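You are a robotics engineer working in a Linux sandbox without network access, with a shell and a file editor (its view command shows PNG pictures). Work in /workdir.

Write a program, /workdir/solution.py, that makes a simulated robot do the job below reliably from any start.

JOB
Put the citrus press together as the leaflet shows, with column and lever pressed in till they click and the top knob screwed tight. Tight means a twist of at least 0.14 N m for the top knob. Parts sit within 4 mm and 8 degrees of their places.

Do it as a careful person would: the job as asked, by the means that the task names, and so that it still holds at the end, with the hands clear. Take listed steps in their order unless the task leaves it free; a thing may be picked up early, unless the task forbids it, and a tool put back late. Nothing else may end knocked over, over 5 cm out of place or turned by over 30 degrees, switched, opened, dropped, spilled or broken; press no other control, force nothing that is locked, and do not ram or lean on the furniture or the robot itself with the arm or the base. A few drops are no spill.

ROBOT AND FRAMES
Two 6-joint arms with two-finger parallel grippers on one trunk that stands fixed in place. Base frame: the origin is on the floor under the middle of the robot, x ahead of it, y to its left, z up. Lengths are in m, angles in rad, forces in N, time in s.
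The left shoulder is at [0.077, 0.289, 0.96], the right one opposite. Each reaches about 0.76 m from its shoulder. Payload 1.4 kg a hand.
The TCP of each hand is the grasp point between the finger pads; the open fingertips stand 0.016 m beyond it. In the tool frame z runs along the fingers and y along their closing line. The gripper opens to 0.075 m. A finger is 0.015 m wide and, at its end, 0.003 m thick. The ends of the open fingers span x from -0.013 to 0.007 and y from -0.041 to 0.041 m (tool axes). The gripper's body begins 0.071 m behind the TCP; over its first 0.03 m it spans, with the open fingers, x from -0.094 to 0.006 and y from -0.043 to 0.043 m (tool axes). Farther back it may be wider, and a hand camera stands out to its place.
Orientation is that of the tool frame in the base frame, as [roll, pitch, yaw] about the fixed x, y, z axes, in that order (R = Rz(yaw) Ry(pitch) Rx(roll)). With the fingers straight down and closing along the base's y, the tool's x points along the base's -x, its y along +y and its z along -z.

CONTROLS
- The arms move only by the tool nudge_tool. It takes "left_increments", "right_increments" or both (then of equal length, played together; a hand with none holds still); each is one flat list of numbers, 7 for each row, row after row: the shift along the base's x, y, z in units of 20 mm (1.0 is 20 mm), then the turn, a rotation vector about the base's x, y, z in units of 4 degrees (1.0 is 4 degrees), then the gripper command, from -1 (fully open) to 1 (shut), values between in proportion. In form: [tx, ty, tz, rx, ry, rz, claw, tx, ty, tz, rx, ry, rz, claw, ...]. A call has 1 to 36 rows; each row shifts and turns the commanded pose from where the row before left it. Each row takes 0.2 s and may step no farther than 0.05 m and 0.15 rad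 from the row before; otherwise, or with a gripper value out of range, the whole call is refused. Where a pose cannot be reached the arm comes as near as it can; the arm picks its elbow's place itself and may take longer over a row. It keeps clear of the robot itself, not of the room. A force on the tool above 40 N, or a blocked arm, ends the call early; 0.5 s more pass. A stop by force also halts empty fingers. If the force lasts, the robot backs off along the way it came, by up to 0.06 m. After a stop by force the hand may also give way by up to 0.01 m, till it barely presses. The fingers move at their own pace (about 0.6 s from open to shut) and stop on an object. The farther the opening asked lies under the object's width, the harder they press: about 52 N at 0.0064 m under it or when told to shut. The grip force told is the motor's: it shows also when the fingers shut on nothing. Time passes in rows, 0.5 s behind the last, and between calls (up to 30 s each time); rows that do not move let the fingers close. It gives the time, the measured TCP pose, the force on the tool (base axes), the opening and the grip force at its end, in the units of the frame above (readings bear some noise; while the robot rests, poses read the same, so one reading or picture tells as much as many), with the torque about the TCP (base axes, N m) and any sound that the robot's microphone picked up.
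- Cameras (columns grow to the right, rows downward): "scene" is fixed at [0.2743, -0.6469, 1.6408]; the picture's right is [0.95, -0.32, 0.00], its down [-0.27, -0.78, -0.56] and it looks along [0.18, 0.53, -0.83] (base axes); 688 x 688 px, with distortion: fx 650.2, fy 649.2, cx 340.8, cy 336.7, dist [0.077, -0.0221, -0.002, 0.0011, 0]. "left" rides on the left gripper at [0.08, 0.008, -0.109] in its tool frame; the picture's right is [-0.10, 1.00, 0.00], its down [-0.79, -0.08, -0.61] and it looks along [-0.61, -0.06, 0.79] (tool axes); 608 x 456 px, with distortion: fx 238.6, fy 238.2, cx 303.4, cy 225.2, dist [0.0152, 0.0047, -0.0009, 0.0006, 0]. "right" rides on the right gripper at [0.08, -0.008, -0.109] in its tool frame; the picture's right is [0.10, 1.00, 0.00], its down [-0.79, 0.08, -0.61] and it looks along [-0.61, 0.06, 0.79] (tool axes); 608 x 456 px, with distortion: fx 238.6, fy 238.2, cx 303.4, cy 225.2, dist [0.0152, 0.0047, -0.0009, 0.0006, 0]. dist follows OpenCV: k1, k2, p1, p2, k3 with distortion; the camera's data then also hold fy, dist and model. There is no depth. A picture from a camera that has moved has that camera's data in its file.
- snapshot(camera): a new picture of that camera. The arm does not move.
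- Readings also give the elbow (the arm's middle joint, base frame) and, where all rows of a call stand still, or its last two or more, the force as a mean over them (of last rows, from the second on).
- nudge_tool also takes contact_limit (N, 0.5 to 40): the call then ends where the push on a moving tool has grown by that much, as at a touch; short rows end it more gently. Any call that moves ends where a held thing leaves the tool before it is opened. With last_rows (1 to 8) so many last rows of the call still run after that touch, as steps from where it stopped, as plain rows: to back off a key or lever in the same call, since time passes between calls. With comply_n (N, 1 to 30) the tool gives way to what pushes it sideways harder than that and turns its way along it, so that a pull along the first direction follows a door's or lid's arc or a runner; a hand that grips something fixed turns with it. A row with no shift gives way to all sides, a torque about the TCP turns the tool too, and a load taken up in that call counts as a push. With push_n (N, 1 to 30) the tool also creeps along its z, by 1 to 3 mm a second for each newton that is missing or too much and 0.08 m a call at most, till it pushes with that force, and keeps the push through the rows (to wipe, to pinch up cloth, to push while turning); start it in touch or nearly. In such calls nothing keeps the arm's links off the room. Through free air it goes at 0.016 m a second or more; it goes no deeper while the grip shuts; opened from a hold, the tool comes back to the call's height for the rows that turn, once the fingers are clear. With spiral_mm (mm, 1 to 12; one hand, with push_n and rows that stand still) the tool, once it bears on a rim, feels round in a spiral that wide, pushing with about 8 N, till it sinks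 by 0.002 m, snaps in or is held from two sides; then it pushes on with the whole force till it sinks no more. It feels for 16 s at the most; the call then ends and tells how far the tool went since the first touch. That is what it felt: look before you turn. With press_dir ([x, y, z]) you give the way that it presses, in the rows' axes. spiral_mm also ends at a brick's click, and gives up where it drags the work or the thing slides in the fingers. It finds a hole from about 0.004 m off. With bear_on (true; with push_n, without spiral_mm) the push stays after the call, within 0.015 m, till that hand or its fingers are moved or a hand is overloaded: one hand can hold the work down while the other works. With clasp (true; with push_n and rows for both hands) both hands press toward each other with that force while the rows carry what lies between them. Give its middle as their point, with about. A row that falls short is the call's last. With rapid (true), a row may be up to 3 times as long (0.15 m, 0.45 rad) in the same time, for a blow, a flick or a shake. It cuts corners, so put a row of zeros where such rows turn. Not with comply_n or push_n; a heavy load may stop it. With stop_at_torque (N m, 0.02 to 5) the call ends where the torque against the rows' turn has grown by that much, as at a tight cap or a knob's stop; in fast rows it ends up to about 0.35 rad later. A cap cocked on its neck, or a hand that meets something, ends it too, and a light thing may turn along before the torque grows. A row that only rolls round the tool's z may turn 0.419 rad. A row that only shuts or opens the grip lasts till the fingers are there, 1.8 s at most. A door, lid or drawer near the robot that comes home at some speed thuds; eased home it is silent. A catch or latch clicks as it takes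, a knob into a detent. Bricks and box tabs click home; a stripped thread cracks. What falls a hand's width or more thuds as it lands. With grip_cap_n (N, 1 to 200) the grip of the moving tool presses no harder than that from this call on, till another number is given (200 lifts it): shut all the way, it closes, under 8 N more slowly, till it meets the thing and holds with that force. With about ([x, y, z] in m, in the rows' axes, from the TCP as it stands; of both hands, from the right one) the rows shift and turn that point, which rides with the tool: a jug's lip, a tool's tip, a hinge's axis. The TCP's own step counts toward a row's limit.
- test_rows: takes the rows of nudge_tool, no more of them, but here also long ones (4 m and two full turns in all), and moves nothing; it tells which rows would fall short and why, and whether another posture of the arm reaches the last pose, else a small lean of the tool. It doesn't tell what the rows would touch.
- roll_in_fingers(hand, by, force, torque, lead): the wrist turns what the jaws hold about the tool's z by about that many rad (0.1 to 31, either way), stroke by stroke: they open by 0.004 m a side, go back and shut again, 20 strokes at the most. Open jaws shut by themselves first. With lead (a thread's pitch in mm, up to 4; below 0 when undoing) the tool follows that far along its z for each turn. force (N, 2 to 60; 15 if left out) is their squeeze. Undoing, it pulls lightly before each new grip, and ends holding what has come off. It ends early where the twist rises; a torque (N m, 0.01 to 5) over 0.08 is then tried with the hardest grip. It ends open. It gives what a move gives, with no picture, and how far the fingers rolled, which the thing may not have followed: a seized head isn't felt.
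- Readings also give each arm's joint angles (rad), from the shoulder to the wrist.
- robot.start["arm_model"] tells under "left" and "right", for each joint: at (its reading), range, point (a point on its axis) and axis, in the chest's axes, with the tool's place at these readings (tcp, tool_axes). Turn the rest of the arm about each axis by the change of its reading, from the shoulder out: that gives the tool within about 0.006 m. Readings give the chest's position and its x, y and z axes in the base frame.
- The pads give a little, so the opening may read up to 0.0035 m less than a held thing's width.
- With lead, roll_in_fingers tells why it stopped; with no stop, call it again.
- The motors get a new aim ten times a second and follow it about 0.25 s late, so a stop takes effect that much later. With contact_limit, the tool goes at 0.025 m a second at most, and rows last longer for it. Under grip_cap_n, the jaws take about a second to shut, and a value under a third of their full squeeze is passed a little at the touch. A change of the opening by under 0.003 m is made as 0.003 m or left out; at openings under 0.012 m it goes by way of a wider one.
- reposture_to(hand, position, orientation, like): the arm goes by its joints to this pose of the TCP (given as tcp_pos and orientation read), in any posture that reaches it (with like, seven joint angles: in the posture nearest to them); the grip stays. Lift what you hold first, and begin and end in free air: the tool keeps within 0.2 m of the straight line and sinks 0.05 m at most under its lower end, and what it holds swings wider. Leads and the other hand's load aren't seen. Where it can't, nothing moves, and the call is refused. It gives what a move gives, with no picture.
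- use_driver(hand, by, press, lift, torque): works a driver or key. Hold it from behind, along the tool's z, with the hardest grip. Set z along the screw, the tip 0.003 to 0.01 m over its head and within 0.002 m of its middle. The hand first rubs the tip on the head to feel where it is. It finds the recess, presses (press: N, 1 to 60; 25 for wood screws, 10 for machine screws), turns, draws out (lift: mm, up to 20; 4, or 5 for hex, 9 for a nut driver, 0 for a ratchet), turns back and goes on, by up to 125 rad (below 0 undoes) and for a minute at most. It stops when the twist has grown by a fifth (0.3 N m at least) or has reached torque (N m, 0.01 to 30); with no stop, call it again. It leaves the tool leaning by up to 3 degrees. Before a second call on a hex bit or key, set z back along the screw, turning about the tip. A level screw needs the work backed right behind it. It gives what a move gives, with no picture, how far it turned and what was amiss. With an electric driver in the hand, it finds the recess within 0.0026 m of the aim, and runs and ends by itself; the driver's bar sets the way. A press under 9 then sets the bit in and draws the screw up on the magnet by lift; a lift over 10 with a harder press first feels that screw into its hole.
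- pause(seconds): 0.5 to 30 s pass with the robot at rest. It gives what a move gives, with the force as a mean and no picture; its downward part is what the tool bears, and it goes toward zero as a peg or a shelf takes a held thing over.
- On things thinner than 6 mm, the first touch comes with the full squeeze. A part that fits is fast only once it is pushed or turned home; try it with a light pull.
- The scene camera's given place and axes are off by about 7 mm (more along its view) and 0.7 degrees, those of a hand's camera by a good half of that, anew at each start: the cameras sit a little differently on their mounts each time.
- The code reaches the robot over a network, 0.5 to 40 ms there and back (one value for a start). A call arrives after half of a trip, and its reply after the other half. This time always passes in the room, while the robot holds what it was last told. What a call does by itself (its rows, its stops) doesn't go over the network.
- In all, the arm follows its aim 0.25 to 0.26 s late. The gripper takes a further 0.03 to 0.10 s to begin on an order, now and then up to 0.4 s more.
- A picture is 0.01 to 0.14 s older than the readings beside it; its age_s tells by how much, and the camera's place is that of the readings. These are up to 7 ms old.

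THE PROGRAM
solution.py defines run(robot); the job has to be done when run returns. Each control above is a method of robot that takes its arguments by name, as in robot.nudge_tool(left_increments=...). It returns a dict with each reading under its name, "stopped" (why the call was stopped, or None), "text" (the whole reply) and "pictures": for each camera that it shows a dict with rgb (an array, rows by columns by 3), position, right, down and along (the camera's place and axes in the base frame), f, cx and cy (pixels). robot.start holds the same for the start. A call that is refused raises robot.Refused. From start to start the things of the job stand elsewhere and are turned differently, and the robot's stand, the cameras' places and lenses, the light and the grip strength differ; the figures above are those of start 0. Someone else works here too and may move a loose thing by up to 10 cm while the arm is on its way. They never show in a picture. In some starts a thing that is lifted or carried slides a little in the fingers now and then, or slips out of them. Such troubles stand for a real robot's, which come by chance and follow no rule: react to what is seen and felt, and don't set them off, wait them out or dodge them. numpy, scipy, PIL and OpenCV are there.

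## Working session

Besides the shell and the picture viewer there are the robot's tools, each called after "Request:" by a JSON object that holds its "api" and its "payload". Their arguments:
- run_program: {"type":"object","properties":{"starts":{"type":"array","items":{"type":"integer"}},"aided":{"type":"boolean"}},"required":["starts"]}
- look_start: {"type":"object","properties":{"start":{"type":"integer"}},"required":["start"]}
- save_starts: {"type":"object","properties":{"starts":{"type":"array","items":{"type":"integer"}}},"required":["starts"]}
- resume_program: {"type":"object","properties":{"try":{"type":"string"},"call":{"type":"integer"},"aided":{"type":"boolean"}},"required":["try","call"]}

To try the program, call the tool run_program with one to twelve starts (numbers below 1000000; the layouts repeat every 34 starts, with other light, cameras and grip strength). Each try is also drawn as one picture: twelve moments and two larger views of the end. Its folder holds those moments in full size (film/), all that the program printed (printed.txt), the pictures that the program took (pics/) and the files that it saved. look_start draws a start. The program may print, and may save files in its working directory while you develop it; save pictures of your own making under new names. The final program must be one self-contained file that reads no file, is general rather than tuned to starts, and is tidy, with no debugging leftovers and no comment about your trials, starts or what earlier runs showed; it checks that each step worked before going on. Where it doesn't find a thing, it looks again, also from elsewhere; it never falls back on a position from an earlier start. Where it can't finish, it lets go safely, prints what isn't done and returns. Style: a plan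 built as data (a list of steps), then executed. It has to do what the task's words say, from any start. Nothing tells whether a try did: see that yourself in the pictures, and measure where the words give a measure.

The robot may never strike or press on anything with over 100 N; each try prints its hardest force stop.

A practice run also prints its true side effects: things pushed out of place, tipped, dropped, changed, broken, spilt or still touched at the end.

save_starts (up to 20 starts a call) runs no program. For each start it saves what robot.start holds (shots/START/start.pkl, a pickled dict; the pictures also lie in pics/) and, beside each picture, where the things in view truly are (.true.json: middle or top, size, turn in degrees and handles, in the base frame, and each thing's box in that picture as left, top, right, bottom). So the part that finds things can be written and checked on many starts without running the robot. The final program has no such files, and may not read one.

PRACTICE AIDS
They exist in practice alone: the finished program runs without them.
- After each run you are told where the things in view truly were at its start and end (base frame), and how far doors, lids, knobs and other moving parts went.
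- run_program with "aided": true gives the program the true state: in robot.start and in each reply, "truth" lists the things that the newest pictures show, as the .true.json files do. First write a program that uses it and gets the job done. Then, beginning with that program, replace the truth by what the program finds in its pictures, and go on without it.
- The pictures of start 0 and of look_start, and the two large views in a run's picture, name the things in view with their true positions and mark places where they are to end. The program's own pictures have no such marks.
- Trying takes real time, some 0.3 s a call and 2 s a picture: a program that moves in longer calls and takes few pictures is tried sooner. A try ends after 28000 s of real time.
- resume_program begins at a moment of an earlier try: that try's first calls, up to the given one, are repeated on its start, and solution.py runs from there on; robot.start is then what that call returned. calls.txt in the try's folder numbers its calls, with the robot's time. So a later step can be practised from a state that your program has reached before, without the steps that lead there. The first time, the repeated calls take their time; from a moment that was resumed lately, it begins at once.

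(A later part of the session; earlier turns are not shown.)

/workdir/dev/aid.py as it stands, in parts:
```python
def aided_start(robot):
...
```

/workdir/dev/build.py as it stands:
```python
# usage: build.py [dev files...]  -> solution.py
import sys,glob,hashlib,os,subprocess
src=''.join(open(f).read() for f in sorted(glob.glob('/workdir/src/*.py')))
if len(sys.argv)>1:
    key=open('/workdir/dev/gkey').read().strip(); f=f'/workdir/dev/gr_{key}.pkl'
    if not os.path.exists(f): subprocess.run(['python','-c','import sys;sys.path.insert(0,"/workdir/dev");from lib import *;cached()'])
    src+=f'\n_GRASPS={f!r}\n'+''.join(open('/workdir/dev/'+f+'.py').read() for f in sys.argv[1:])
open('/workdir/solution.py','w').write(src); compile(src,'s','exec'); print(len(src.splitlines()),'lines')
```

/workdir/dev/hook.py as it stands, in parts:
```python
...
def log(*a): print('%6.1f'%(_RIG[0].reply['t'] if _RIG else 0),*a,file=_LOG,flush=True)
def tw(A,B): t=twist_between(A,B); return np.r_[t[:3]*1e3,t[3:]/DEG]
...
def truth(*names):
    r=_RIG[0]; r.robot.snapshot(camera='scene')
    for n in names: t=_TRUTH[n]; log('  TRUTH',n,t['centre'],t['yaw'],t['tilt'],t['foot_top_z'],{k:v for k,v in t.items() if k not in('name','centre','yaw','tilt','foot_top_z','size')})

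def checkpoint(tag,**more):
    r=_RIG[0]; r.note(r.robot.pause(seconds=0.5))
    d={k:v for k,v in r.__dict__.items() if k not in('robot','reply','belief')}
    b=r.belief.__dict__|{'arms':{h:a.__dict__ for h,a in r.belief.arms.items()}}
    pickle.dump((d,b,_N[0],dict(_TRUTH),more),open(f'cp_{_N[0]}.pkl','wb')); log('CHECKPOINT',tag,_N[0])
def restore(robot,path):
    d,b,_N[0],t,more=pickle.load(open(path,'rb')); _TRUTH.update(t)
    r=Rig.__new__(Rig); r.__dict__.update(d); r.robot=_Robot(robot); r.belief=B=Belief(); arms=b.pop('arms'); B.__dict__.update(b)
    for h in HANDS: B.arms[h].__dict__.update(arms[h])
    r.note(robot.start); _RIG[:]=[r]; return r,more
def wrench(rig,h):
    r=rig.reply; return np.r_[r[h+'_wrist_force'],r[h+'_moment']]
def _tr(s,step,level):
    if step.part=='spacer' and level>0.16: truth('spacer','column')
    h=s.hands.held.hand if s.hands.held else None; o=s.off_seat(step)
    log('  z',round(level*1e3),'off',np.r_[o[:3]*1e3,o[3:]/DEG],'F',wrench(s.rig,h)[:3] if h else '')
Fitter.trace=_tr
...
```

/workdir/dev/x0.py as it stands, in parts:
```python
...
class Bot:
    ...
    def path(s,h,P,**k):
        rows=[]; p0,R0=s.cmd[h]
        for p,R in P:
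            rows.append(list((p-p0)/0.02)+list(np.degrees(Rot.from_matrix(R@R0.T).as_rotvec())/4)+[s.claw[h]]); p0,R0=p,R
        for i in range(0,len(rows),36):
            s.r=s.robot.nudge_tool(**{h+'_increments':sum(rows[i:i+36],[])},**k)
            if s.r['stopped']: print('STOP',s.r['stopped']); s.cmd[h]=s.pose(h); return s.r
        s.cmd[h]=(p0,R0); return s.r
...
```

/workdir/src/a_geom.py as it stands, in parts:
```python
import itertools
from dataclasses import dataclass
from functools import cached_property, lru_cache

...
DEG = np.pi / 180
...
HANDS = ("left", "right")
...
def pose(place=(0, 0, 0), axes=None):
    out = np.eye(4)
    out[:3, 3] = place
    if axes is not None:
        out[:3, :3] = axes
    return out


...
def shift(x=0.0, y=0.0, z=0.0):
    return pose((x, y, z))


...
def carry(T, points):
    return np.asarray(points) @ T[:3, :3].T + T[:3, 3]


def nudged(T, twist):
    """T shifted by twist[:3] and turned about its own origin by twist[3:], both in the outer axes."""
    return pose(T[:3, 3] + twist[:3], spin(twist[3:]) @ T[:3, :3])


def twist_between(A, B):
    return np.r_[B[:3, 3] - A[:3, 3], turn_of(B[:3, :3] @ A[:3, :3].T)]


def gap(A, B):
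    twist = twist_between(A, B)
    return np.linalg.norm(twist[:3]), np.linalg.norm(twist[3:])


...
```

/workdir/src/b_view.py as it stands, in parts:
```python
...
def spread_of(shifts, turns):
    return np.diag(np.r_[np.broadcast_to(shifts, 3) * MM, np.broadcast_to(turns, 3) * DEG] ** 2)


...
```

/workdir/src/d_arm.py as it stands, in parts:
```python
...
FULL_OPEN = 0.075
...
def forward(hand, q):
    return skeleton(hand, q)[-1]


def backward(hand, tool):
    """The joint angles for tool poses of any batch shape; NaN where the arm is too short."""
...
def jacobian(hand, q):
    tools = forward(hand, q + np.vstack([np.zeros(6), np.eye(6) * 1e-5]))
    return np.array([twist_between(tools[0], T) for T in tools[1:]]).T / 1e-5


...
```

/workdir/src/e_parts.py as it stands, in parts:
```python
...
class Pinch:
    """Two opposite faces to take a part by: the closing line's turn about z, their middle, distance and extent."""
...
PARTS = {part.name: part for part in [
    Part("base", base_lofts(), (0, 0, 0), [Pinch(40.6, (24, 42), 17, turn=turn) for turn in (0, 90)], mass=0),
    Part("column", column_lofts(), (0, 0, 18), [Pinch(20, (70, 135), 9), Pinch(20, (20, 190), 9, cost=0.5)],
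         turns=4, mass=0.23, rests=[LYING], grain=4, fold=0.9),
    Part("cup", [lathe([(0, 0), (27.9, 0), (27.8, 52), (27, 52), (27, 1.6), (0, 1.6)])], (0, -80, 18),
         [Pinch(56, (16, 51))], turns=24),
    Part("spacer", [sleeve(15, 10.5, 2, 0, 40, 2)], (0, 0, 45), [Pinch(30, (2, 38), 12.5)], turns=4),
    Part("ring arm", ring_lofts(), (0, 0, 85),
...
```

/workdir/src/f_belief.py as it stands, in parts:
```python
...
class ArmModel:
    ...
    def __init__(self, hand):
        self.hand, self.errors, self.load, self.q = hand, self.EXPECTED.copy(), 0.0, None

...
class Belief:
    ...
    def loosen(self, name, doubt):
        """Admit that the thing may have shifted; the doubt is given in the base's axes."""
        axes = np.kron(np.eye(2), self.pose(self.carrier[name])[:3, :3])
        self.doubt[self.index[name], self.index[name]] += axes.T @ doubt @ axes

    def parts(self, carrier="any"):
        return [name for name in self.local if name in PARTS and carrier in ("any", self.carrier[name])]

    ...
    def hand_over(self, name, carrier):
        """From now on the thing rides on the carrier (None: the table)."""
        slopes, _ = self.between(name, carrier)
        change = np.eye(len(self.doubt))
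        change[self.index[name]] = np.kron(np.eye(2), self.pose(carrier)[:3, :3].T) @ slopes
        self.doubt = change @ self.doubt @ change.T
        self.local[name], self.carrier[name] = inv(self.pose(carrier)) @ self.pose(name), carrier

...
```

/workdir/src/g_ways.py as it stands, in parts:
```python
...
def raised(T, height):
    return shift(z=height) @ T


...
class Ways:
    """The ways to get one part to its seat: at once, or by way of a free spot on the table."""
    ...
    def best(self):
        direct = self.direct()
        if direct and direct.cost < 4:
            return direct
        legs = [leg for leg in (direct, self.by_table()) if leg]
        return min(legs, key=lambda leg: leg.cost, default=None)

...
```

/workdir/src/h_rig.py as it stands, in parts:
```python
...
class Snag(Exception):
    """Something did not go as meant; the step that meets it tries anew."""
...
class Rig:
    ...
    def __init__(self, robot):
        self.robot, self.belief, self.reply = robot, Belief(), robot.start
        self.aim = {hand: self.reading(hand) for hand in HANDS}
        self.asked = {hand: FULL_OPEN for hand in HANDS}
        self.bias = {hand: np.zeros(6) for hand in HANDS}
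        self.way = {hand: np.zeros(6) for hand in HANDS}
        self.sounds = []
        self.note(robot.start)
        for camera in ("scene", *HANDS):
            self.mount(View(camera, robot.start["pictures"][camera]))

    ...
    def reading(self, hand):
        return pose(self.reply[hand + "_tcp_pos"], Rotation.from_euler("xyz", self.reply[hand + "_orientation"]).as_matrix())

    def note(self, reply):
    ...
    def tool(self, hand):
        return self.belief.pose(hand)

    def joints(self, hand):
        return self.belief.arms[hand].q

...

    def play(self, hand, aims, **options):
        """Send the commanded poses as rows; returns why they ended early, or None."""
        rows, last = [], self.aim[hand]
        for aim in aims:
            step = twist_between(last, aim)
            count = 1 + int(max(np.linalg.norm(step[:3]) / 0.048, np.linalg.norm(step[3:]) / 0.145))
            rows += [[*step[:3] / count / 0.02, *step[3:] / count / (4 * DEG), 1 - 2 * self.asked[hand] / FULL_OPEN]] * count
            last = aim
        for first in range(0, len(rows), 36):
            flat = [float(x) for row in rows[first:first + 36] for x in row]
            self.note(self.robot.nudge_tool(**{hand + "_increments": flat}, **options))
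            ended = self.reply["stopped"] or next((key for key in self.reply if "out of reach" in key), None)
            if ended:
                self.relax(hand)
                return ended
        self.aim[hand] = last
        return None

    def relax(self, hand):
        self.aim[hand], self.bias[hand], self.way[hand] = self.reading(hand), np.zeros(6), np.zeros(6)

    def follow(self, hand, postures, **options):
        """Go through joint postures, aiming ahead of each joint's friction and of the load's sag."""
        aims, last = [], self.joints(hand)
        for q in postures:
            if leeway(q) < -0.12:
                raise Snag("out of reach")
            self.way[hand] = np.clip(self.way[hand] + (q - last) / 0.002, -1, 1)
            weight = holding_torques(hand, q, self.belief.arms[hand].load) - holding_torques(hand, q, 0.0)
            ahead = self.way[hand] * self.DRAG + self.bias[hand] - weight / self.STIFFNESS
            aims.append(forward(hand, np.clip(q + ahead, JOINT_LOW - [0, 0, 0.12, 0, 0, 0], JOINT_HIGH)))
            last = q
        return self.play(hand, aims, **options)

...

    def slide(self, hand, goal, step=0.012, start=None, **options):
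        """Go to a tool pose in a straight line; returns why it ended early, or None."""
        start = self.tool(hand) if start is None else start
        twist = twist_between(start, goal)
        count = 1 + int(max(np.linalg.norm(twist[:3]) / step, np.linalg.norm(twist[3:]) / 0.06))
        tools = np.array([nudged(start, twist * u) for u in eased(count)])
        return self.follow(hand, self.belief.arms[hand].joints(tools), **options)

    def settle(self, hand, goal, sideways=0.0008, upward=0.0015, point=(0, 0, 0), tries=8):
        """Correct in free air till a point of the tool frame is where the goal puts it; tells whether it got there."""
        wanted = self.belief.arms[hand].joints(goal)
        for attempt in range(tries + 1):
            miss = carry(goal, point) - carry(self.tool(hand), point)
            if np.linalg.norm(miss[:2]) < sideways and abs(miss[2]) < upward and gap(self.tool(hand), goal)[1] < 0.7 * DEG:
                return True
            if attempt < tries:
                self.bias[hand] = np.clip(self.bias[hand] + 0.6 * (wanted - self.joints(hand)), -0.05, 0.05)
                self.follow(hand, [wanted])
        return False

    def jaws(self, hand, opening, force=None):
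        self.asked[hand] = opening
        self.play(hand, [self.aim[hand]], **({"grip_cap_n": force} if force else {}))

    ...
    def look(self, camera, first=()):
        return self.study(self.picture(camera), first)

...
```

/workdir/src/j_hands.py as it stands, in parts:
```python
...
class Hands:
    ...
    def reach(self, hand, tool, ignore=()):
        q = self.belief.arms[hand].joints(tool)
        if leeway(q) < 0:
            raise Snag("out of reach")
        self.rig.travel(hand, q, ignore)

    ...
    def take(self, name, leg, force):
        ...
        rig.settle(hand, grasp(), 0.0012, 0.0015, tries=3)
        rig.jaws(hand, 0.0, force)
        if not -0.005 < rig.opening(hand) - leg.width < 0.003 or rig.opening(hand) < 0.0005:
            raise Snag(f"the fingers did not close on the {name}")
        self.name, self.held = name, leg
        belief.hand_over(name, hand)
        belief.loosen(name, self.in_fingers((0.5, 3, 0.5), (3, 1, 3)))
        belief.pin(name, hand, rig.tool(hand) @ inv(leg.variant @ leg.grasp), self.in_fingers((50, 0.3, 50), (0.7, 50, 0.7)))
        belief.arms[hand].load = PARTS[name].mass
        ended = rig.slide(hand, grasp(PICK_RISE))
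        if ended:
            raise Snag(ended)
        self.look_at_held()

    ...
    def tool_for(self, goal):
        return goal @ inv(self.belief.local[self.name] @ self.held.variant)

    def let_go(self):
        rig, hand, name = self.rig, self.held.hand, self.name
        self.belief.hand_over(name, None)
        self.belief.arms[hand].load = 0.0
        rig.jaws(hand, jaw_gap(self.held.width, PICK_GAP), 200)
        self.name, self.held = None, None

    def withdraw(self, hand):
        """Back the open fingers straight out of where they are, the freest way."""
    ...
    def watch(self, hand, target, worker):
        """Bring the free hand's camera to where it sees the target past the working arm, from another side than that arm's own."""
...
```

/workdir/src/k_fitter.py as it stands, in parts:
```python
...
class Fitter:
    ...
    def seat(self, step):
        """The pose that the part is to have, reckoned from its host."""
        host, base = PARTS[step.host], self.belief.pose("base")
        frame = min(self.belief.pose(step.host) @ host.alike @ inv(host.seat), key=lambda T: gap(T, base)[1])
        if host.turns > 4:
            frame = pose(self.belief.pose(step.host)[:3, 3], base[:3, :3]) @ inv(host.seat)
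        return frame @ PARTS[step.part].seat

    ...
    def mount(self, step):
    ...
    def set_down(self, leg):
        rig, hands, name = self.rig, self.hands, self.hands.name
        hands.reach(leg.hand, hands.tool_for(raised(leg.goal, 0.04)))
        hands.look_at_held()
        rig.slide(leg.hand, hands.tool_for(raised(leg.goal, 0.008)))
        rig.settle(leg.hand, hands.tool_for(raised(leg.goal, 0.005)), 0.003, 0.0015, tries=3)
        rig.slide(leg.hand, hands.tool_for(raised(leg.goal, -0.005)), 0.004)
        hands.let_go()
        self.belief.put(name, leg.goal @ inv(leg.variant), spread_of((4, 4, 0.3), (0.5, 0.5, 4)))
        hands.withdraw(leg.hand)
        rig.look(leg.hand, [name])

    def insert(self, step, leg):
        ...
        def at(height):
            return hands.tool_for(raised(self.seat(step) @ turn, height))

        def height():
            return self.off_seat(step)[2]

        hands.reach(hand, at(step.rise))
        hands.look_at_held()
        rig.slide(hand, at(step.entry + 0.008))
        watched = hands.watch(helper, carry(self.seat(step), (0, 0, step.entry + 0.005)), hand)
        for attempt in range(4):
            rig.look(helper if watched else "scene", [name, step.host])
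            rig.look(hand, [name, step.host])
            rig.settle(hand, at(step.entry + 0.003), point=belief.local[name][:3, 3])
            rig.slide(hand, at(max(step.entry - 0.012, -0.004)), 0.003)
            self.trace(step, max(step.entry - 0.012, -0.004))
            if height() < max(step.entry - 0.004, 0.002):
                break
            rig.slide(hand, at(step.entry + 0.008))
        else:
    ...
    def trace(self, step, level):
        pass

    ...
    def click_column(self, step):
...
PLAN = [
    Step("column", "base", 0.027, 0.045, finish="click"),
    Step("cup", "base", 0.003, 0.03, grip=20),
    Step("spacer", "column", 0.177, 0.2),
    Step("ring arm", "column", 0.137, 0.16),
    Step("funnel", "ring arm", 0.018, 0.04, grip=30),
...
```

View /workdir/runs/017_start8/film.png

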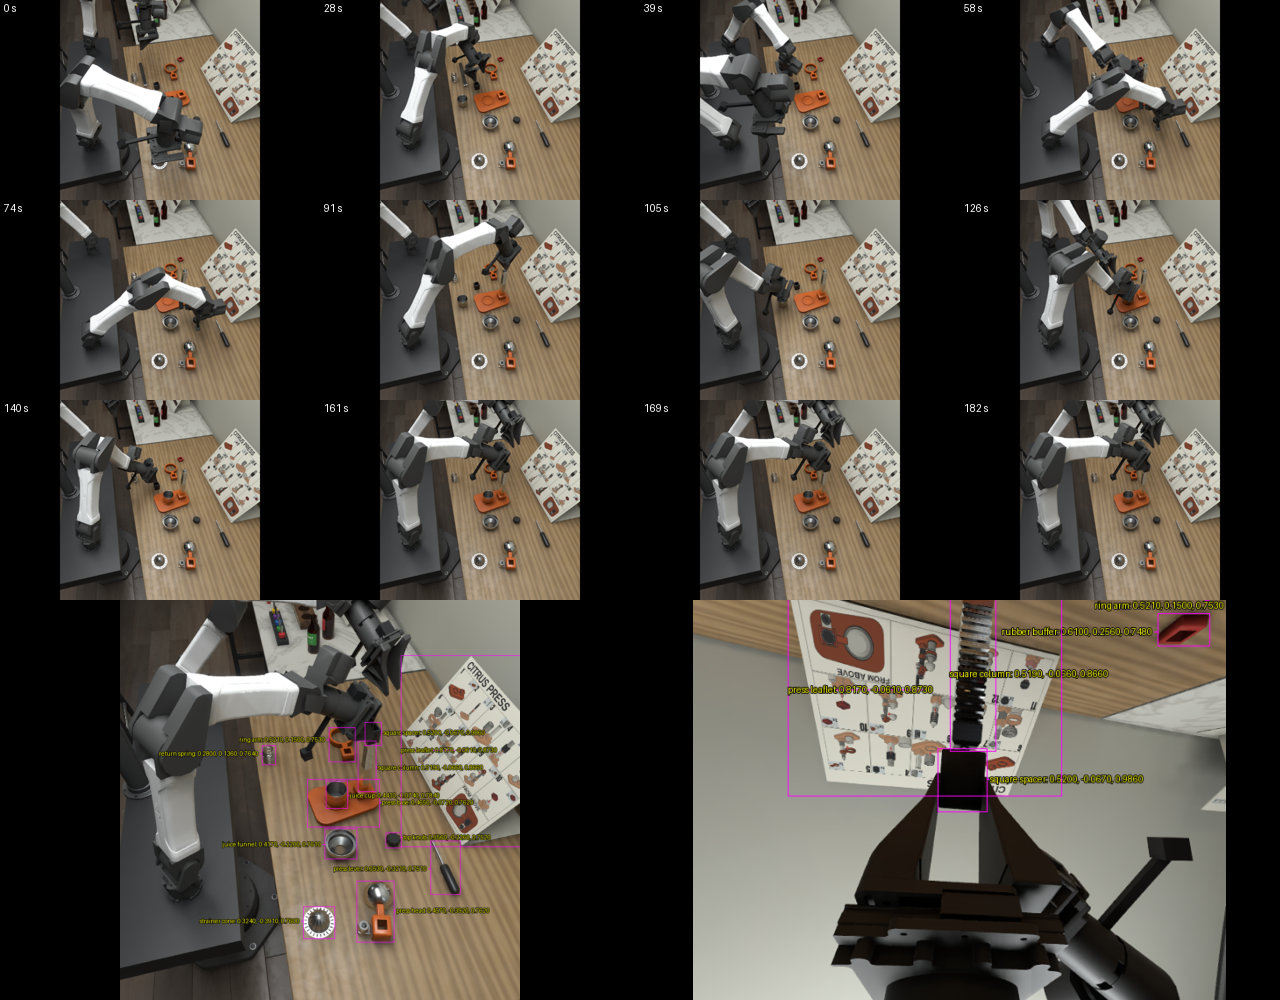

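```bash
cd /workdir; tail -70 runs/017_start8/log.txt | cut -c1-220; tail -45 runs/017_start8/moves.txt | cut -c1-200
```

```text
  58.2  look 24 right bas:0.70/2.4 fun:0.72/1.7 cup:0.76/1.6 col:0.61/2.1 rin:0.78/1.3 spa:0.60/0.4 spr:0.53/0.6 buf:0.62/0.6
  58.2  look 25 left col:0.87/0.5 bas:0.43/3.1 lev:0.51/2.6 kno:0.43/1.4
  60.4 settle True [0.4 0.1 0.4 0.2 0.4 0.1] bias [  0.2   7.3 -10.6   4.2   2.3  -6.3] cpu 0.0 calls 2
  62.2   z 15 off [-1.2 -0.3 16.   0.3  0.4  0.1] F [ 1.6 -1.1 -0.4]
  63.5   z -5 off [1.3 0.  1.6 0.2 0.  0.1] F [ 1.6 -4.2  1. ]
  63.5   REPLY 30 {'left hand out of reach, approached as far as the arm can': "row 1 (row 1: the arm can't take that pose from this posture; short by 0.0 m and 0.052 rad)"}
  66.7  look 32 left bas:0.72/2.0 kno:0.62/1.4 col:0.87/0.6 lev:0.67/0.9 rin:0.81/1.7 buf:0.81/0.6
  66.7  look 33 right bas:0.67/1.1 fun:0.70/0.9 cup:0.71/0.7 col:0.56/1.5 rin:0.67/0.3 spa:0.61/0.4 spr:0.55/0.4 buf:0.66/0.2
  66.7   z 0 off [ 0.1 -0.4  1.4  0.1  0.4 -0.9] F 
  80.4  look 37 right col:0.62/1.2 bas:0.79/1.0 rin:0.81/0.7 buf:0.63/0.3
  84.7 settle True [ 0.7 -0.  -0.5 -0.4 -0.1 -0.2] bias [ 0.7  0.4 -2.5  1.4 -1.8  0.5] cpu 0.0 calls 4
  89.5   REPLY 48 {'heard': 'snap'}
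  95.5  look 54 right bas:0.74/0.5 col:0.64/0.6 rin:0.80/0.5 buf:0.63/0.3
  95.5 clicked True
  95.5   TRUTH column [0.519, -0.066, 0.866] 8.0 0 [0.758, 0.974] {}
  96.8 CHECKPOINT column 56
  96.8 ===== cup
  96.8 best cup right cost 0.3 final True w 56 at [-0.  2. 36.] pick (48, 45) place (36, 45) [439.8 -75.1] cpu 1.6 calls 0
 104.6  look 59 right bas:0.74/1.0 cup:0.61/1.1 col:0.67/0.6 rin:0.72/0.2 spa:0.74/0.6 spr:0.42/0.5 buf:0.68/0.4
 106.2  look 61 right bas:0.72/1.8 cup:0.64/0.4 col:0.65/0.7 rin:0.66/0.6 spa:0.64/0.2 spr:0.46/0.2 buf:0.74/0.4
 107.7 settle True [-0.4  0.7 -0.4 -0.1  0.2 -0.1] bias [ 0.7  0.4 -2.5  1.4 -1.8  0.5] cpu 0.0 calls 0
 110.9  look 65 right bas:0.75/0.9 cup:0.81/1.5 col:0.71/0.9 spr:0.43/0.3
 110.9 take cup opening 54.8 inhand [ 0.  -0.4 -2.3  2.8  0.2  0.1] F [ 0.2  0.  -3.2] dz 6.7 cpu 1.2 calls 9
 110.9 best cup right cost 0.0 final True w 56 at [ 0.   1.6 33.7] pick (48, 44) place (36, 42) [439.9 -75.1] cpu 0.0 calls 0
 113.3  look 67 right bas:0.63/1.8 cup:0.69/0.3 spa:0.75/1.6 rin:0.77/1.1 col:0.67/0.8 fun:0.74/0.6 kno:0.51/1.2
 119.2 watch True [-136.6  227.6   79. ] cpu 0.2 calls 1
 119.2  look 70 left bas:0.69/1.6 spa:0.80/0.8 rin:0.80/0.7 cup:0.66/2.6 col:0.79/0.4 fun:0.63/0.3 hea:0.50/0.5 str:0.54/0.8 lev:0.43/0.1
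 119.2  look 71 right bas:0.44/3.0 cup:0.69/1.9 fun:0.44/1.7 spa:0.72/2.4 rin:0.78/0.6 col:0.85/1.0 kno:0.55/0.6
 125.7 settle False [-1.1  0.2 -0.4 -0.   0.   0.1] bias [ 0.4 -1.7  3.1 -9.1  1.2  1.9] cpu 0.0 calls 8
 127.0   z -4 off [ 1.8  1.3  0.1  0.5 -0.6  0. ] F [-0.9 -0.6  1.5]
 127.7   z -5 off [ 2.2  1.1 -0.1  0.5 -0.6 -0. ] F [-2.6 -2.2  2.9]
 130.0  look 84 right bas:0.65/1.1 spa:0.80/0.8 cup:0.65/1.0 col:0.76/0.5 rin:0.74/0.6 kno:0.43/1.3 buf:0.67/0.1
 130.0  look 85 left bas:0.66/0.8 spa:0.79/0.4 rin:0.81/0.4 cup:0.78/1.4 hea:0.51/0.4 fun:0.61/0.2 col:0.79/0.3 str:0.57/0.7 lev:0.43/0.2
 130.0   z 0 off [ 1.3  1.5  0.  -0.1 -0.1  0. ] F 
 130.0   TRUTH cup [0.441, -0.074, 0.784] -115.0 0 [0.758, 0.81] {}
 131.7 CHECKPOINT cup 87
 131.7 ===== spacer
 131.7 best spacer right cost 0.8 final True w 30 at [-0.  20.5 30. ] pick (10, 55) place (7, 55) [519.5 -66.5] cpu 0.1 calls 0
 139.7  look 91 right bas:0.68/1.4 cup:0.78/2.6 rin:0.77/0.8 col:0.80/0.5 spa:0.86/0.5 kno:0.62/0.9 buf:0.68/0.2 lev:0.62/0.7
 141.2  look 93 right bas:0.72/0.3 cup:0.79/0.9 rin:0.76/0.6 spa:0.82/0.9 col:0.87/0.1 kno:0.67/0.5 buf:0.69/1.0 lev:0.51/0.2
 143.3 settle True [ 0.7  0.9  0.8  0.3 -0.2 -0.1] bias [ -2.3  -0.9   3.4 -10.    2.7  -0.6] cpu 0.0 calls 1
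 146.3  look 98 right bas:0.67/1.7 cup:0.77/1.5 rin:0.79/0.6 col:0.79/0.7 spa:0.95/1.0 kno:0.63/0.5 buf:0.75/0.2 lev:0.60/0.5
 146.3 take spacer opening 29.2 inhand [ 0.  -0.7  1.3  0.8 -0.1  0. ] F [-0.1  0.8 -1.9] dz 5.5 cpu 0.9 calls 11
 146.3 best spacer right cost 0.2 final True w 30 at [ 0.  19.8 31.3] pick (10, 55) place (7, 54) [519.4 -66.5] cpu 0.0 calls 0
 150.3  look 100 right col:0.66/2.9 spa:0.97/0.2 buf:0.85/1.1
 156.1 watch True [  7.9 207.8  66. ] cpu 0.1 calls 1
 156.1  look 103 left spa:0.75/3.5 col:0.51/1.3 hea:0.58/1.3 str:0.66/1.4 lev:0.60/0.4
 156.1  look 104 right spa:0.89/0.2 col:0.63/1.6 buf:0.85/0.5
 158.8 settle True [-0.   0.5  0.2  0.1 -0.   0.2] bias [-2.2 -1.2  5.9 -7.4  4.2 -2.1] cpu 0.0 calls 3
 160.6   TRUTH spacer [0.521, -0.065, 0.981] -82.0 1 [0.961, 1.001] {}
 160.6   TRUTH column [0.519, -0.066, 0.866] 8.0 0 [0.758, 0.974] {}
 160.6   z 165 off [  1.8   0.4 175.1   0.6  -1.2  -0. ] F [-6.8 -3.4  2.9]
 161.3  look 111 left hea:0.53/1.2 col:0.49/0.6 spa:0.77/1.7 str:0.73/0.3 lev:0.61/0.4
 161.3  look 112 right spa:0.88/0.4 col:0.61/0.8 buf:0.86/1.1
 167.5 settle True [0.5 0.2 0.6 0.3 0.1 0.1] bias [ 0.  -2.   4.7 -6.4 -1.7  0.5] cpu 0.0 calls 8
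 169.2   TRUTH spacer [0.525, -0.063, 0.983] -81.0 2 [0.962, 1.004] {}
 169.2   TRUTH column [0.519, -0.066, 0.866] 8.0 0 [0.758, 0.974] {}
 169.2   z 165 off [  5.1   3.4 177.1   1.   -1.8   0.1] F [-1.9 -0.4  3. ]
 170.0  look 124 left hea:0.55/0.7 col:0.49/0.7 spa:0.69/2.2 str:0.71/0.3 lev:0.63/0.3
 170.0  look 125 right spa:0.91/0.3 col:0.61/1.2 buf:0.85/0.3
 173.2 settle True [ 0.  -0.4 -0.  -0.   0.1 -0.2] bias [-0.7 -1.4  5.4 -2.5  0.6 -0.5] cpu 0.0 calls 4
 174.9   TRUTH spacer [0.525, -0.063, 0.983] -80.0 2 [0.962, 1.004] {}
 174.9   TRUTH column [0.519, -0.066, 0.866] 8.0 0 [0.758, 0.974] {}
 174.9   z 165 off [  5.1   2.6 176.3   0.7  -1.4  -0. ] F [-1.1 -0.4  5.2]
 175.7  look 133 left hea:0.56/0.7 col:0.49/0.4 spa:0.68/1.3 str:0.73/0.4 lev:0.63/0.2
 175.7  look 134 right spa:0.88/0.3 col:0.59/1.8 buf:0.83/1.4
 179.6 settle True [ 0.4  0.4  1.1 -0.1 -0.3 -0. ] bias [  0.2  -1.7  10.7 -15.8  -2.7  -0.7] cpu 0.0 calls 5
 181.3   TRUTH spacer [0.525, -0.064, 0.983] -80.0 2 [0.962, 1.004] {}
 181.3   TRUTH column [0.519, -0.066, 0.866] 8.0 0 [0.758, 0.974] {}
 181.3   z 165 off [  5.1   2.  176.2   0.9  -1.6  -0.1] F [-1.2 -0.3  3.8]
78 78 r 1 [ 0.528  0.452  2.255 -0.399  0.08  -0.083] dq [  1.7  -8.8  -2.  -19.   -3.3   4.7] F [ 1.7 -0.4 -1.8 -0.   0.   0. ] op 54.8 
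79 79 r 1 [ 0.531  0.452  2.256 -0.402  0.079 -0.082] dq [  0.6  -5.1  -4.2 -16.8  -3.    5.7] F [ 1.7  0.9 -1.5 -0.   0.1  0. ] op 54.8 
80 80 r 4 [ 0.528  0.477  2.261 -0.445  0.081 -0.081] dq [  1.2  10.2  -0.7 -12.3  -5.    4.5] F [-0.9 -0.6  1.5 -0.1  0.  -0. ] op 54.8 
81 81 r 1 [ 0.528  0.478  2.26  -0.446  0.081 -0.08 ] dq [  3.   12.4  -1.2 -11.5  -5.1   2.8] F [-2.6 -2.2  2.9 -0.1  0.1 -0.1] op 54.8 
82 82 r 1 [ 0.53   0.478  2.26  -0.45   0.079 -0.077] dq [ 1.  12.7 -0.9 -6.9 -2.5 -0.2] F [ 0.2  0.3  1.8 -0.   0.  -0. ] op 69.7 
83 83 r 4 [ 0.528  0.298  2.203 -0.214  0.081 -0.078] dq [-0.3 -6.6 -5.2  0.9 -2.1  2.1] F [-0.6 -0.3 -3.   0.  -0.   0. ] op 69.7 
88 88 l 18 [ 0.313 -0.43   1.868  1.411  0.012 -0.041] dq [ 39.5 -24.8  30.3  -7.3  -7.2  37.3] F [ 0.8  0.3 -0.5 -0.  -0.  -0. ] op 33.5 
89 89 r 1 [ 0.529  0.298  2.203 -0.218  0.08  -0.078] dq [-1.1 -6.5 -4.4  4.2 -0.8  1.2] F [ 0.5  0.8 -1.2  0.  -0.  -0. ] op 43.7 
90 90 r 11 [ 1.014  0.5    2.066 -0.235 -0.652  0.576] dq [  2.5   3.    3.5 -14.7  -7.3  -1.6] F [-0.6 -1.1  0.8 -0.   0.   0. ] op 43.7 
92 92 r 3 [ 1.017  0.597  2.092 -0.365 -0.655  0.578] dq [ 0.2  3.5  3.7 -1.2  0.4 -1.1] F [-0.4  0.4  1.1 -0.1  0.1  0. ] op 43.7 
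94 94 r 3 [ 1.02   0.676  2.094 -0.436 -0.658  0.58 ] dq [ -2.9   4.6   5.3 -14.3  -0.8  -4.2] F [ 0.7 -0.1 -1.5  0.  -0.   0.1] op 43.7 
95 95 r 1 [ 1.016  0.678  2.094 -0.444 -0.657  0.576] dq [-4.8  3.8  5.7 -7.7  4.7 -4.7] F [0.  0.5 1.5 0.  0.  0. ] op 43.7 
96 96 r 1 [ 1.013  0.679  2.092 -0.443 -0.655  0.574] dq [-2.2  3.1  8.6 -8.4  2.7 -2.9] F [-0.9  0.   1.  -0.  -0.  -0. ] op 29.2 
97 97 r 5 [ 1.011  0.5    2.068 -0.24  -0.648  0.579] dq [ -0.4 -10.7   0.2  -5.5  -0.4   0.8] F [-0.1  0.8 -1.9  0.  -0.1  0. ] op 29.2 
99 99 r 15 [ 0.587  0.23   1.653  0.309 -0.364  0.285] dq [ 1.3  3.9 -3.1 -8.3 -9.6 -1.2] F [-2.  -1.2 -2.   0.   0.   0. ] op 29.2 
101 101 r 2 [ 0.587  0.236  1.697  0.262 -0.365  0.281] dq [  3.8   4.3   5.7 -15.1  -8.4   0.8] F [-1.1 -0.2 -0.5  0.  -0.  -0.1] op 29.2 
102 102 l 20 [-0.355  0.861  0.607  0.83  -0.625  0.45 ] dq [  2.  -64.9 152.  -88.4  -9.8   5.9] F [-0.7  1.1  0.1  0.   0.   0. ] op 33.5 
105 105 r 1 [ 0.588  0.224  1.768  0.176 -0.339  0.245] dq [ -3.2  -8.5   7.5 -16.4   4.8   1.5] F [5.9 3.  1.3 0.  0.1 0. ] op 29.2 
106 106 r 1 [ 0.585  0.227  1.764  0.189 -0.347  0.263] dq [-1.7  1.9 -7.1 -0.6 -2.6  1.3] F [-1.1 -1.2 -1.5  0.  -0.1  0. ] op 29.2 
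107 107 r 1 [ 0.587  0.229  1.745  0.209 -0.346  0.262] dq [ 0.4  1.7  0.2 -7.2 -5.5  1.3] F [-1.5 -0.8 -2.   0.  -0.   0. ] op 29.2 
108 108 r 6 [ 0.587  0.225  1.787  0.149 -0.352  0.26 ] dq [  0.8  16.7   8.8 -12.9   0.3   4.2] F [-6.8 -3.4  2.9  0.   0.  -0.1] op 29.2 
110 110 r 1 [ 0.59   0.226  1.728  0.234 -0.357  0.265] dq [ -3.3   1.2   0.5 -13.4  10.5  -0.8] F [-3.6 -3.8 -2.4  0.  -0.1  0. ] op 29.2 
113 113 r 1 [ 0.578  0.218  1.785  0.149 -0.316  0.231] dq [ -1.7 -11.7  11.2 -19.6  -0.7  -1.8] F [ 0.9  2.4  0.6 -0.   0.   0. ] op 29.2 
114 114 r 1 [ 0.584  0.218  1.785  0.153 -0.332  0.242] dq [ 1.4 -7.2 -3.6  3.3 -6.4  2.9] F [ 3.3  1.6  2.4 -0.1  0.1  0.1] op 29.2 
115 115 r 1 [ 0.584  0.218  1.776  0.172 -0.333  0.244] dq [ 1.8 -2.7 -5.   0.7 -8.1  2.9] F [0.2 0.7 0.5 0.  0.  0. ] op 29.2 
116 116 r 1 [ 0.584  0.218  1.776  0.172 -0.333  0.244] dq [  2.2   0.4 -10.1   5.6 -10.2   3.9] F [ 0.4 -0.8 -0.4  0.   0.   0. ] op 29.2 
117 117 r 1 [ 0.583  0.219  1.763  0.192 -0.337  0.247] dq [  2.9   0.5  -2.6 -10.3  -8.5   1.8] F [-1.5 -1.2 -0.6  0.  -0.   0. ] op 29.2 
118 118 r 1 [ 0.583  0.219  1.762  0.175 -0.335  0.241] dq [  3.9   0.7   4.8  -8.5 -10.    4.6] F [-0.1  0.5  0.4  0.   0.   0. ] op 29.2 
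119 119 r 1 [ 0.586  0.22   1.766  0.19  -0.341  0.248] dq [  2.   -0.3   4.5 -12.3  -5.4   3.2] F [-0.8 -2.  -0.6  0.  -0.   0.1] op 29.2 
120 120 r 1 [ 0.582  0.219  1.765  0.18  -0.33   0.247] dq [  3.3  -1.9   5.6 -16.6  -5.3  -0.4] F [ 0.4 -0.1  1.   0.   0.  -0. ] op 29.2 
121 121 r 6 [ 0.585  0.222  1.804  0.104 -0.338  0.244] dq [ 2.1  9.4 13.8  1.8 -6.4  2.2] F [-1.9 -0.4  3.  -0.   0.  -0. ] op 29.2 
123 123 r 1 [ 0.584  0.217  1.757  0.198 -0.337  0.248] dq [  1.2 -11.   -6.3  -7.   -3.1   1.9] F [-1.5  0.4 -2.6  0.  -0.  -0. ] op 29.2 
126 126 r 1 [ 0.582  0.211  1.78   0.152 -0.324  0.228] dq [ -3.3  -9.7  11.1 -19.1   5.7  -1.6] F [ 1.7  1.3 -0.4  0.1  0.   0. ] op 29.2 
127 127 r 1 [ 0.58   0.211  1.785  0.15  -0.324  0.237] dq [-1.3 -2.4  0.3  0.5 -2.   1.8] F [-4.5 -2.1 -2.   0.  -0.1 -0.1] op 29.2 
128 128 r 1 [ 0.583  0.213  1.781  0.164 -0.325  0.235] dq [-0.3  0.8 -1.6 -3.1 -5.5  3.1] F [-4.2 -2.7 -1.5  0.1 -0.1  0. ] op 29.2 
129 129 r 1 [ 0.582  0.215  1.773  0.173 -0.328  0.239] dq [-0.7 -0.5  3.7 -9.7 -3.1  0.1] F [-1.3 -1.  -0.9  0.   0.   0. ] op 29.2 
130 130 r 6 [ 0.582  0.22   1.804  0.104 -0.329  0.234] dq [-0.1  5.4 22.9 -7.1  0.9  1.7] F [-1.1 -0.4  5.2 -0.1  0.1  0. ] op 29.2 
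132 132 r 1 [ 0.579  0.216  1.762  0.197 -0.325  0.236] dq [  1.6 -15.1  -0.9 -14.1   3.2   3.9] F [ 0.2 -0.2 -2.7  0.  -0.   0. ] op 29.2 
135 135 r 1 [ 0.579  0.209  1.782  0.154 -0.319  0.231] dq [ -0.2  -8.9  12.  -23.1   2.4  -3.4] F [ 0.6  1.4  0.4 -0.1  0.   0. ] op 29.2 
136 136 r 1 [ 0.579  0.21   1.784  0.161 -0.321  0.231] dq [  1.1  -1.3   5.3 -16.4  -5.4  -0.6] F [-4.1 -3.2 -1.5  0.1 -0.1  0.1] op 29.2 
137 137 r 1 [ 0.578  0.212  1.782  0.163 -0.32   0.232] dq [  3.2   0.7   2.7 -16.9  -8.2   0.6] F [-4.9 -4.4 -2.3  0.1  0.  -0. ] op 29.2 
138 138 r 1 [ 0.581  0.212  1.776  0.165 -0.321  0.232] dq [  2.1  -0.3   6.9 -18.4  -8.8   1.3] F [-1.3 -1.  -1.4  0.  -0.1  0. ] op 29.2 
139 139 r 1 [ 0.581  0.211  1.779  0.159 -0.327  0.23 ] dq [ -0.9  -0.5   8.2 -15.8  -4.2   3.8] F [3.3 1.5 0.9 0.  0.1 0.1] op 29.2 
140 140 r 6 [ 0.578  0.215  1.816  0.09  -0.325  0.231] dq [  0.7   8.9  19.4 -10.5   2.    4.1] F [-1.2 -0.3  3.8 -0.   0.1  0. ] op 29.2 
142 142 r 1 [ 0.581  0.208  1.778  0.167 -0.324  0.232] dq [-1.4 -9.4 -9.5 -2.3  2.8  3.1] F [ 1.   0.5 -2.9  0.  -0.1  0.1] op 29.2 
```

```bash
cd /workdir; cat > dev/e9.py <<'E'
def run(robot):
    rig,more=restore(robot,'/workdir/runs/017_start8/cp_87.pkl'); B=rig.belief; F=Fitter(rig,more['area']); step=PLAN[2]; H=F.hands
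    leg=Ways(B,step.part,F.seat(step),step.rise,F.area).best(); H.take(step.part,leg,200); h=leg.hand
    H.reach(h,H.tool_for(raised(leg.goal,0.23)))
    q0=rig.joints(h).copy(); T0=forward(h,q0); rng=np.random.default_rng(0)
    def go(qs): rig.play(h,[forward(h,q) for q in qs])
    def out(tag,L):
        L=np.array(L); print(tag,'dq mean',L[:,:6].mean(0),'sd',L[:,:6].std(0),'| tcp sd',np.round(L[:,6:9].std(0)*10),'mean',L[:,6:9].mean(0))
    down=backward(h,raised(T0,-0.001))-q0
    alt=lambda n:(-1.0)**np.arange(n)
    A=np.array([6,8,10,16,14,12])*1e-3
    S={'plain':lambda:[q0]*2,
       'above10 3mm':lambda:[q0-down*d for d in (10,10,7,4,1,0)],
       'above10 1mm':lambda:[q0-down*d for d in (10,10,9,8,7,6,5,4,3,2,1,0)],
       'anneal8':lambda:[q0+A*a*s for a,s in zip(np.linspace(1,0,9),alt(9))],
       'anneal16':lambda:[q0+A*a*s for a,s in zip(np.linspace(1,0,17),alt(17))],
       'anneal16x2':lambda:[q0+2*A*a*s for a,s in zip(np.linspace(1,0,17),alt(17))],
       'anneal slow':lambda:[q0+A*a*s for a,s in zip(np.linspace(1,0,25),np.repeat(alt(13),2))],
       'anneal slow x1.6':lambda:[q0+1.6*A*a*s for a,s in zip(np.linspace(1,0,25),np.repeat(alt(13),2))],
       }
    for k,f in S.items():
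        L=[]
        for i in range(6):
            go([q0+rng.normal(size=6)*0.012]); go(f())
            L.append(np.r_[(q0-rig.joints(h))*1e3,tw(T0,rig.reading(h))[:3]])
        out(k,L)
    for j in (1,2,3):
        go([q0]); L=[]
        for d in list(range(0,30,3))+list(range(30,-12,-3)):
            q=q0.copy(); q[j]+=d*1e-3; go([q]); L.append(round((rig.joints(h)[j]-q0[j])*1e3))
        print(j,L)
E
python dev/build.py hook e9
```

```text
1758 lines
```

Request:
{"api": "resume_program", "payload": {"try": "017_start8", "call": 87, "aided": true}}

```text
start 8: the program ran to its end; ended at 403 s after 182 calls; force stops 0; side effects: press spacer is still touched; picture: runs/018_start8/film.png
truly, at the start (base frame, m): press base middle [0.465, -0.072, 0.762], turned -84.0 degrees; juice cup middle [0.301, -0.059, 0.766], turned -102.0 degrees; square spacer middle [0.401, 0.043, 0.76], turned -80.0 degrees; ring arm middle [0.521, 0.15, 0.753], turned 179.0 degrees; juice funnel middle [0.417, -0.22, 0.761], turned -123.0 degrees; strainer cone middle [0.324, -0.391, 0.76], turned -95.0 degrees; return spring middle [0.28, 0.136, 0.764], turned -78.0 degrees; press head middle [0.457, -0.392, 0.762], turned 165.0 degrees; rubber buffer middle [0.61, 0.256, 0.748], turned -74.0 degrees; square column middle [0.337, 0.16, 0.75], turned 91.0 degrees; top knob middle [0.556, -0.226, 0.752], turned 46.0 degrees; press lever middle [0.653, -0.321, 0.751], turned 179.0 degrees
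truly, at the end (base frame, m): press base middle [0.465, -0.072, 0.762], turned -84.0 degrees; juice cup middle [0.441, -0.074, 0.784], turned -115.0 degrees; square spacer middle [0.524, -0.07, 1.035], turned -83.0 degrees; ring arm middle [0.521, 0.15, 0.753], turned 179.0 degrees; juice funnel middle [0.417, -0.22, 0.761], turned -123.0 degrees; strainer cone middle [0.324, -0.391, 0.76], turned -95.0 degrees; return spring middle [0.28, 0.136, 0.764], turned -78.0 degrees; press head middle [0.457, -0.392, 0.762], turned 165.0 degrees; rubber buffer middle [0.61, 0.256, 0.748], turned -74.0 degrees; square column middle [0.519, -0.066, 0.866], turned 8.0 degrees; top knob middle [0.556, -0.226, 0.752], turned 46.0 degrees; press lever middle [0.653, -0.321, 0.751], turned 179.0 degrees; press leaflet middle [0.817, -0.061, 0.873], turned -88.0 degrees
plain dq mean [ 1.1 -6.7  2.3 -5.3 -0.7  0.4] sd [1.7 1.6 2.5 5.  1.8 2.2] | tcp sd [ 4. 11. 18.] mean [ 0.3 -0.3 -3.2]
above10 3mm dq mean [  0.9  -5.6   4.2 -11.2  -2.5   0.5] sd [1.2 1.8 4.5 4.  3.7 1.3] | tcp sd [ 7. 10. 18.] mean [-0.5 -0.4 -2.9]
above10 1mm dq mean [  1.9  -1.9   1.5 -12.6  -2.6  -0.5] sd [1.9 4.3 5.8 4.1 2.3 2.8] | tcp sd [ 8.  9. 14.] mean [-1.1 -1.3 -2.5]
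anneal8 dq mean [ 2.9  0.6 -7.  -4.7 -3.8  0.8] sd [1.  1.6 4.  3.1 1.7 2.1] | tcp sd [ 3.  6. 13.] mean [-1.2 -1.8 -3.5]
anneal16 dq mean [ 2.5  3.2 -6.4 -8.7 -3.  -0.1] sd [1.2 1.  3.  3.5 2.1 2.8] | tcp sd [3. 4. 8.] mean [-1.9 -2.2 -2.7]
anneal16x2 dq mean [ 1.3  4.2 -6.8 -5.1  2.2 -0.4] sd [0.6 1.5 3.8 3.8 1.6 1.1] | tcp sd [ 2.  3. 15.] mean [-1.5 -2.2 -1.7]
anneal slow dq mean [ 1.   4.  -7.4 -5.8  3.5 -1.7] sd [0.8 0.8 3.6 4.5 1.2 0.7] | tcp sd [2. 5. 9.] mean [-1.7 -2.3 -2.1]
anneal slow x1.6 dq mean [ 4.8  0.4 -2.2 -8.1  1.2  1.9] sd [2.2 1.  2.1 3.7 3.7 3.2] | tcp sd [8. 6. 7.] mean [-0.3 -3.4 -2.1]
1 [0, 1, 0, -1, 3, 1, 12, 12, 13, 22, 22, 22, 22, 21, 22, 20, 22, 13, 15, 11, 6, 7, -2, -2]
2 [11, 0, 9, 13, 18, 21, 22, 21, 32, 33, 30, 28, 29, 21, 21, 19, 19, 9, 9, 8, 8, 2, -1, -8]
3 [6, 6, 5, 15, 15, 15, 23, 23, 25, 34, 35, 35, 31, 30, 28, 25, 25, 23, 23, 9, 8, 9, 2, 7]
```

```bash
cd /workdir; tail -3 runs/018_start8/calls.txt | cut -c1-600; cat > /tmp/r.py <<'E'
import sys,re; sys.path.insert(0,'/workdir/dev')
from lib import *
X=[];Y=[]
for l in open('/workdir/runs/018_start8/moves.txt'):
    a=[np.array(x.split(),float) for x in re.findall(r'\[([^\]]*)\]',l)]
    if l.split()[2]!='r': continue
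    q,dq,W=a; J=jacobian('right',q); X.append(J.T@W); Y.append(dq*1e-3)
X=np.array(X);Y=np.array(Y)
for j in range(6):
    A=np.c_[X[:,j],np.ones(len(X))]; c=np.linalg.lstsq(A,Y[:,j],rcond=None)[0]; print(j,1/c[0],c[1]*1e3,np.std(Y[:,j]-A@c)*1e3,np.std(Y[:,j])*1e3)
E
python /tmp/r.py
```

```text
267 401.5 s nudge_tool
268 402.2 s nudge_tool
269 402.9 s nudge_tool
0 1561.1946173286108 4.33136969599496 3.247335346264633 3.2548357292327155
1 -5341.396498275395 0.6047661908533246 5.224889634997396 5.225646075795904
2 -1099.2229991315185 -3.4448723882832746 5.06002560133691 5.144128388185121
3 -1320.2267148572246 -6.734444374695074 5.146060817686368 5.1707500462605935
4 -1240.1641084823998 -2.021376877752839 3.5849869638258283 3.586559490115754
5 418.6380663051352 2.356805903713469 3.105209126737983 3.1103287091081198
```

```bash
cd /workdir; python - <<'E'
import re
p='src/h_rig.py'; s=open(p).read()
old=s[s.index('    def play(self'):s.index('    def follow(self')]
new='''    def play(self, hand, aims, **options):
        """Send the commanded poses as rows; returns why they ended early, or None."""
        rows, passed = [], [self.aim[hand]]
        for aim in aims:
            last, step = passed[-1], twist_between(passed[-1], aim)
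            count = 1 + int(max(np.linalg.norm(step[:3]) / 0.048, np.linalg.norm(step[3:]) / 0.145))
            rows += [[*step[:3] / count / 0.02, *step[3:] / count / (4 * DEG), 1 - 2 * self.asked[hand] / FULL_OPEN]] * count
            passed += [nudged(last, step * (k + 1) / count) for k in range(count)]
        for first in range(0, len(rows), 36):
            flat = [float(x) for row in rows[first:first + 36] for x in row]
            self.note(self.robot.nudge_tool(**{hand + "_increments": flat}, **options))
            short = next((str(value) for key, value in self.reply.items() if "out of reach" in key), None)
            if self.reply["stopped"]:
                self.relax(hand)
                return self.reply["stopped"]
            if short:
                self.aim[hand] = passed[first + int(re.search(r"\\d+", short).group())]
                return "out of reach"
        self.aim[hand] = passed[-1]
        return None

    def relax(self, hand):
        self.aim[hand], self.bias[hand], self.way[hand] = self.reading(hand), np.zeros(6), np.zeros(6)

'''
s=s.replace(old,new)
old=s[s.index('    def settle(self'):s.index('    def jaws(self')]
new='''    def settle(self, hand, goal, sideways=0.001, upward=0.0018, point=(0, 0, 0), tries=5):
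        """Correct in free air till a point of the tool frame is where the goal puts it; tells whether it got there."""
        wanted = self.belief.arms[hand].joints(goal)
        for attempt in range(tries + 1):
            miss = carry(goal, point) - carry(self.tool(hand), point)
            if np.linalg.norm(miss[:2]) < sideways and abs(miss[2]) < upward and gap(self.tool(hand), goal)[1] < 0.8 * DEG:
                return True
            if attempt < tries:
                self.bias[hand] = np.clip(self.bias[hand] + 0.5 * (self.wanted[hand] - self.joints(hand)), -0.04, 0.04)
                self.follow(hand, [wanted])
        return False

    def press(self, hand, goal, force, stir=0.0, rows=2):
        """Stay at the goal and bear down by straining the joints, while circling in ever wider and then narrower rounds."""
        arm, run = self.belief.arms[hand], np.arange(1, rows + 1)
        radii = stir * np.sin(np.pi * run / rows) ** 0.7
        tools = np.array([shift(r * np.cos(k), r * np.sin(k)) @ goal for k, r in zip(run, radii)])
        arm.load = arm.mass - force / 9.81
        return self.follow(hand, arm.joints(tools))

'''
s=s.replace(old,new)
s=s.replace('''            last = q
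        return self.play(hand, aims, **options)''','''            self.wanted[hand] = last = q
        return self.play(hand, aims, **options)''')
s=s.replace('''        self.note(robot.start)
        for camera''','''        self.note(robot.start)
        self.wanted = {hand: self.joints(hand) for hand in HANDS}
        for camera''')
s=s.replace('radii = stir * np.sin(np.pi * run / rows) ** 0.7','radii = stir * abs(np.sin(np.pi * run / rows)) ** 0.7')
s=s.replace('''        start = self.tool(hand) if start is None else start
''','''        arm = self.belief.arms[hand]
        start, arm.load = self.tool(hand), arm.mass
''').replace("def slide(self, hand, goal, step=0.012, start=None, **options)","def slide(self, hand, goal, step=0.012, **options)").replace("return self.follow(hand, self.belief.arms[hand].joints(tools), **options)","return self.follow(hand, arm.joints(tools), **options)")
open(p,'w').write(s)
p='src/a_geom.py'; s=open(p).read(); s=s.replace('import itertools\n','import itertools\nimport re\n'); open(p,'w').write(s)
p='src/f_belief.py'; s=open(p).read(); s=s.replace('''self.hand, self.errors, self.load, self.q = hand, self.EXPECTED.copy(), 0.0, None''','''self.hand, self.errors, self.q = hand, self.EXPECTED.copy(), None
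        self.mass = self.load = 0.0'''); open(p,'w').write(s)
p='src/j_hands.py'; s=open(p).read()
s=s.replace('belief.arms[hand].load = PARTS[name].mass','belief.arms[hand].mass = PARTS[name].mass')
s=s.replace('''        self.belief.hand_over(name, None)
        self.belief.arms[hand].load = 0.0
''','''        self.belief.hand_over(name, None)
        self.belief.arms[hand].mass = 0.0
        rig.slide(hand, rig.tool(hand))
''')
open(p,'w').write(s)
p='src/k_fitter.py'; s=open(p).read()
old=s[s.index('        for attempt in range(4):\n            rig.look(helper'):s.index('        hands.let_go()\n        hands.withdraw(hand)\n        belief.loosen(name, spread_of((1, 1, 3)')]
new='''        def sunk_to(level, pushes):
            for force, stir in pushes:
                if height() < level:
                    break
                rig.press(hand, at(height() - 0.002), force, stir, 18 if stir else 2)
                self.trace(step, level)
            return height() < level

        for attempt in range(4):
            rig.look(helper if watched else "scene", [name, step.host])
            rig.look(hand, [name, step.host])
            rig.settle(hand, at(step.entry + 0.004), point=belief.local[name][:3, 3])
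            rig.slide(hand, at(step.entry - 0.002), 0.002)
            self.trace(step, step.entry - 0.002)
            if sunk_to(max(step.entry - 0.006, 0.002), ((3, 0), (4, 0.002), (5, 0.0035), (7, 0.0025))):
                break
            rig.slide(hand, at(step.entry + 0.008))
        else:
            raise Snag(f"the {name} does not go in")
        for level in np.arange(0, height() - 0.002, 0.025)[::-1]:
            rig.slide(hand, at(level), 0.007)
            self.trace(step, level)
            if not sunk_to(level + 0.008, ((5, 0), (7, 0.002), (10, 0.003))):
                raise Snag(f"the {name} jams")
        rig.press(hand, at(0), 4)
        self.trace(step, 0)
'''
s=s.replace(old,new).replace('''        rig.slide(hand, at(step.entry + 0.008))
        watched = hands.watch(helper, carry(self.seat(step), (0, 0, step.entry + 0.005)), hand)
''','''        rig.slide(hand, at(step.entry + 0.008))
        watched = hands.watch(helper, carry(self.seat(step), (0, 0, step.entry + 0.005)), hand)

''')
open(p,'w').write(s)
p='src/e_parts.py'; s=open(p).read()
s=s.replace("[Pinch(56, (16, 51))], turns=24)","[Pinch(56, (16, 51))], turns=24, mass=0.12)").replace("[Pinch(30, (2, 38), 12.5)], turns=4)","[Pinch(30, (2, 38), 12.5)], turns=4, mass=0.12)")
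open(p,'w').write(s)
p='dev/hook.py'; s=open(p).read()
s=s.replace("    if step.part=='spacer' and level>0.16: truth('spacer','column')\n","")
s=s.replace("    r.note(robot.start); _RIG[:]=[r]","    r.note(robot.start); r.__dict__.setdefault('wanted',{h:r.joints(h) for h in HANDS}); _RIG[:]=[r]")
s=s.replace("'F',wrench(s.rig,h)[:3] if h else '')","'F',wrench(s.rig,h)[:3] if h else '','push %.0f'%(9.81*(s.belief.arms[h].mass-s.belief.arms[h].load)) if h else '')")
open(p,'w').write(s)
E
cat > dev/e8.py <<'E'
def run(robot):
    if robot.start['t']>1:
        import glob; f=open('/workdir/dev/cp').read().split(); rig,more=restore(robot,f'/workdir/runs/{f[0]}/cp_{f[1]}.pkl'); B=rig.belief; area=more['area']; done=more.get('done',2)
    else:
        rig=aided_start(robot); B=rig.belief; done=0
        area=cv2.convexHull(np.vstack([carry(B.pose(n),PARTS[n].hull)[:,:2] for n in B.parts()]).astype(np.float32))[:,0]
    F=Fitter(rig,area)
    for k,step in list(enumerate(PLAN[:9]))[done:]:
        log('=====',step.part); F.mount(step)
        if step.part=='column': log('clicked',F.click_column(step))
        truth(step.part); checkpoint(step.part,area=area,done=k+1)
E
python dev/build.py hook aid e8
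```

```text
1786 lines
```

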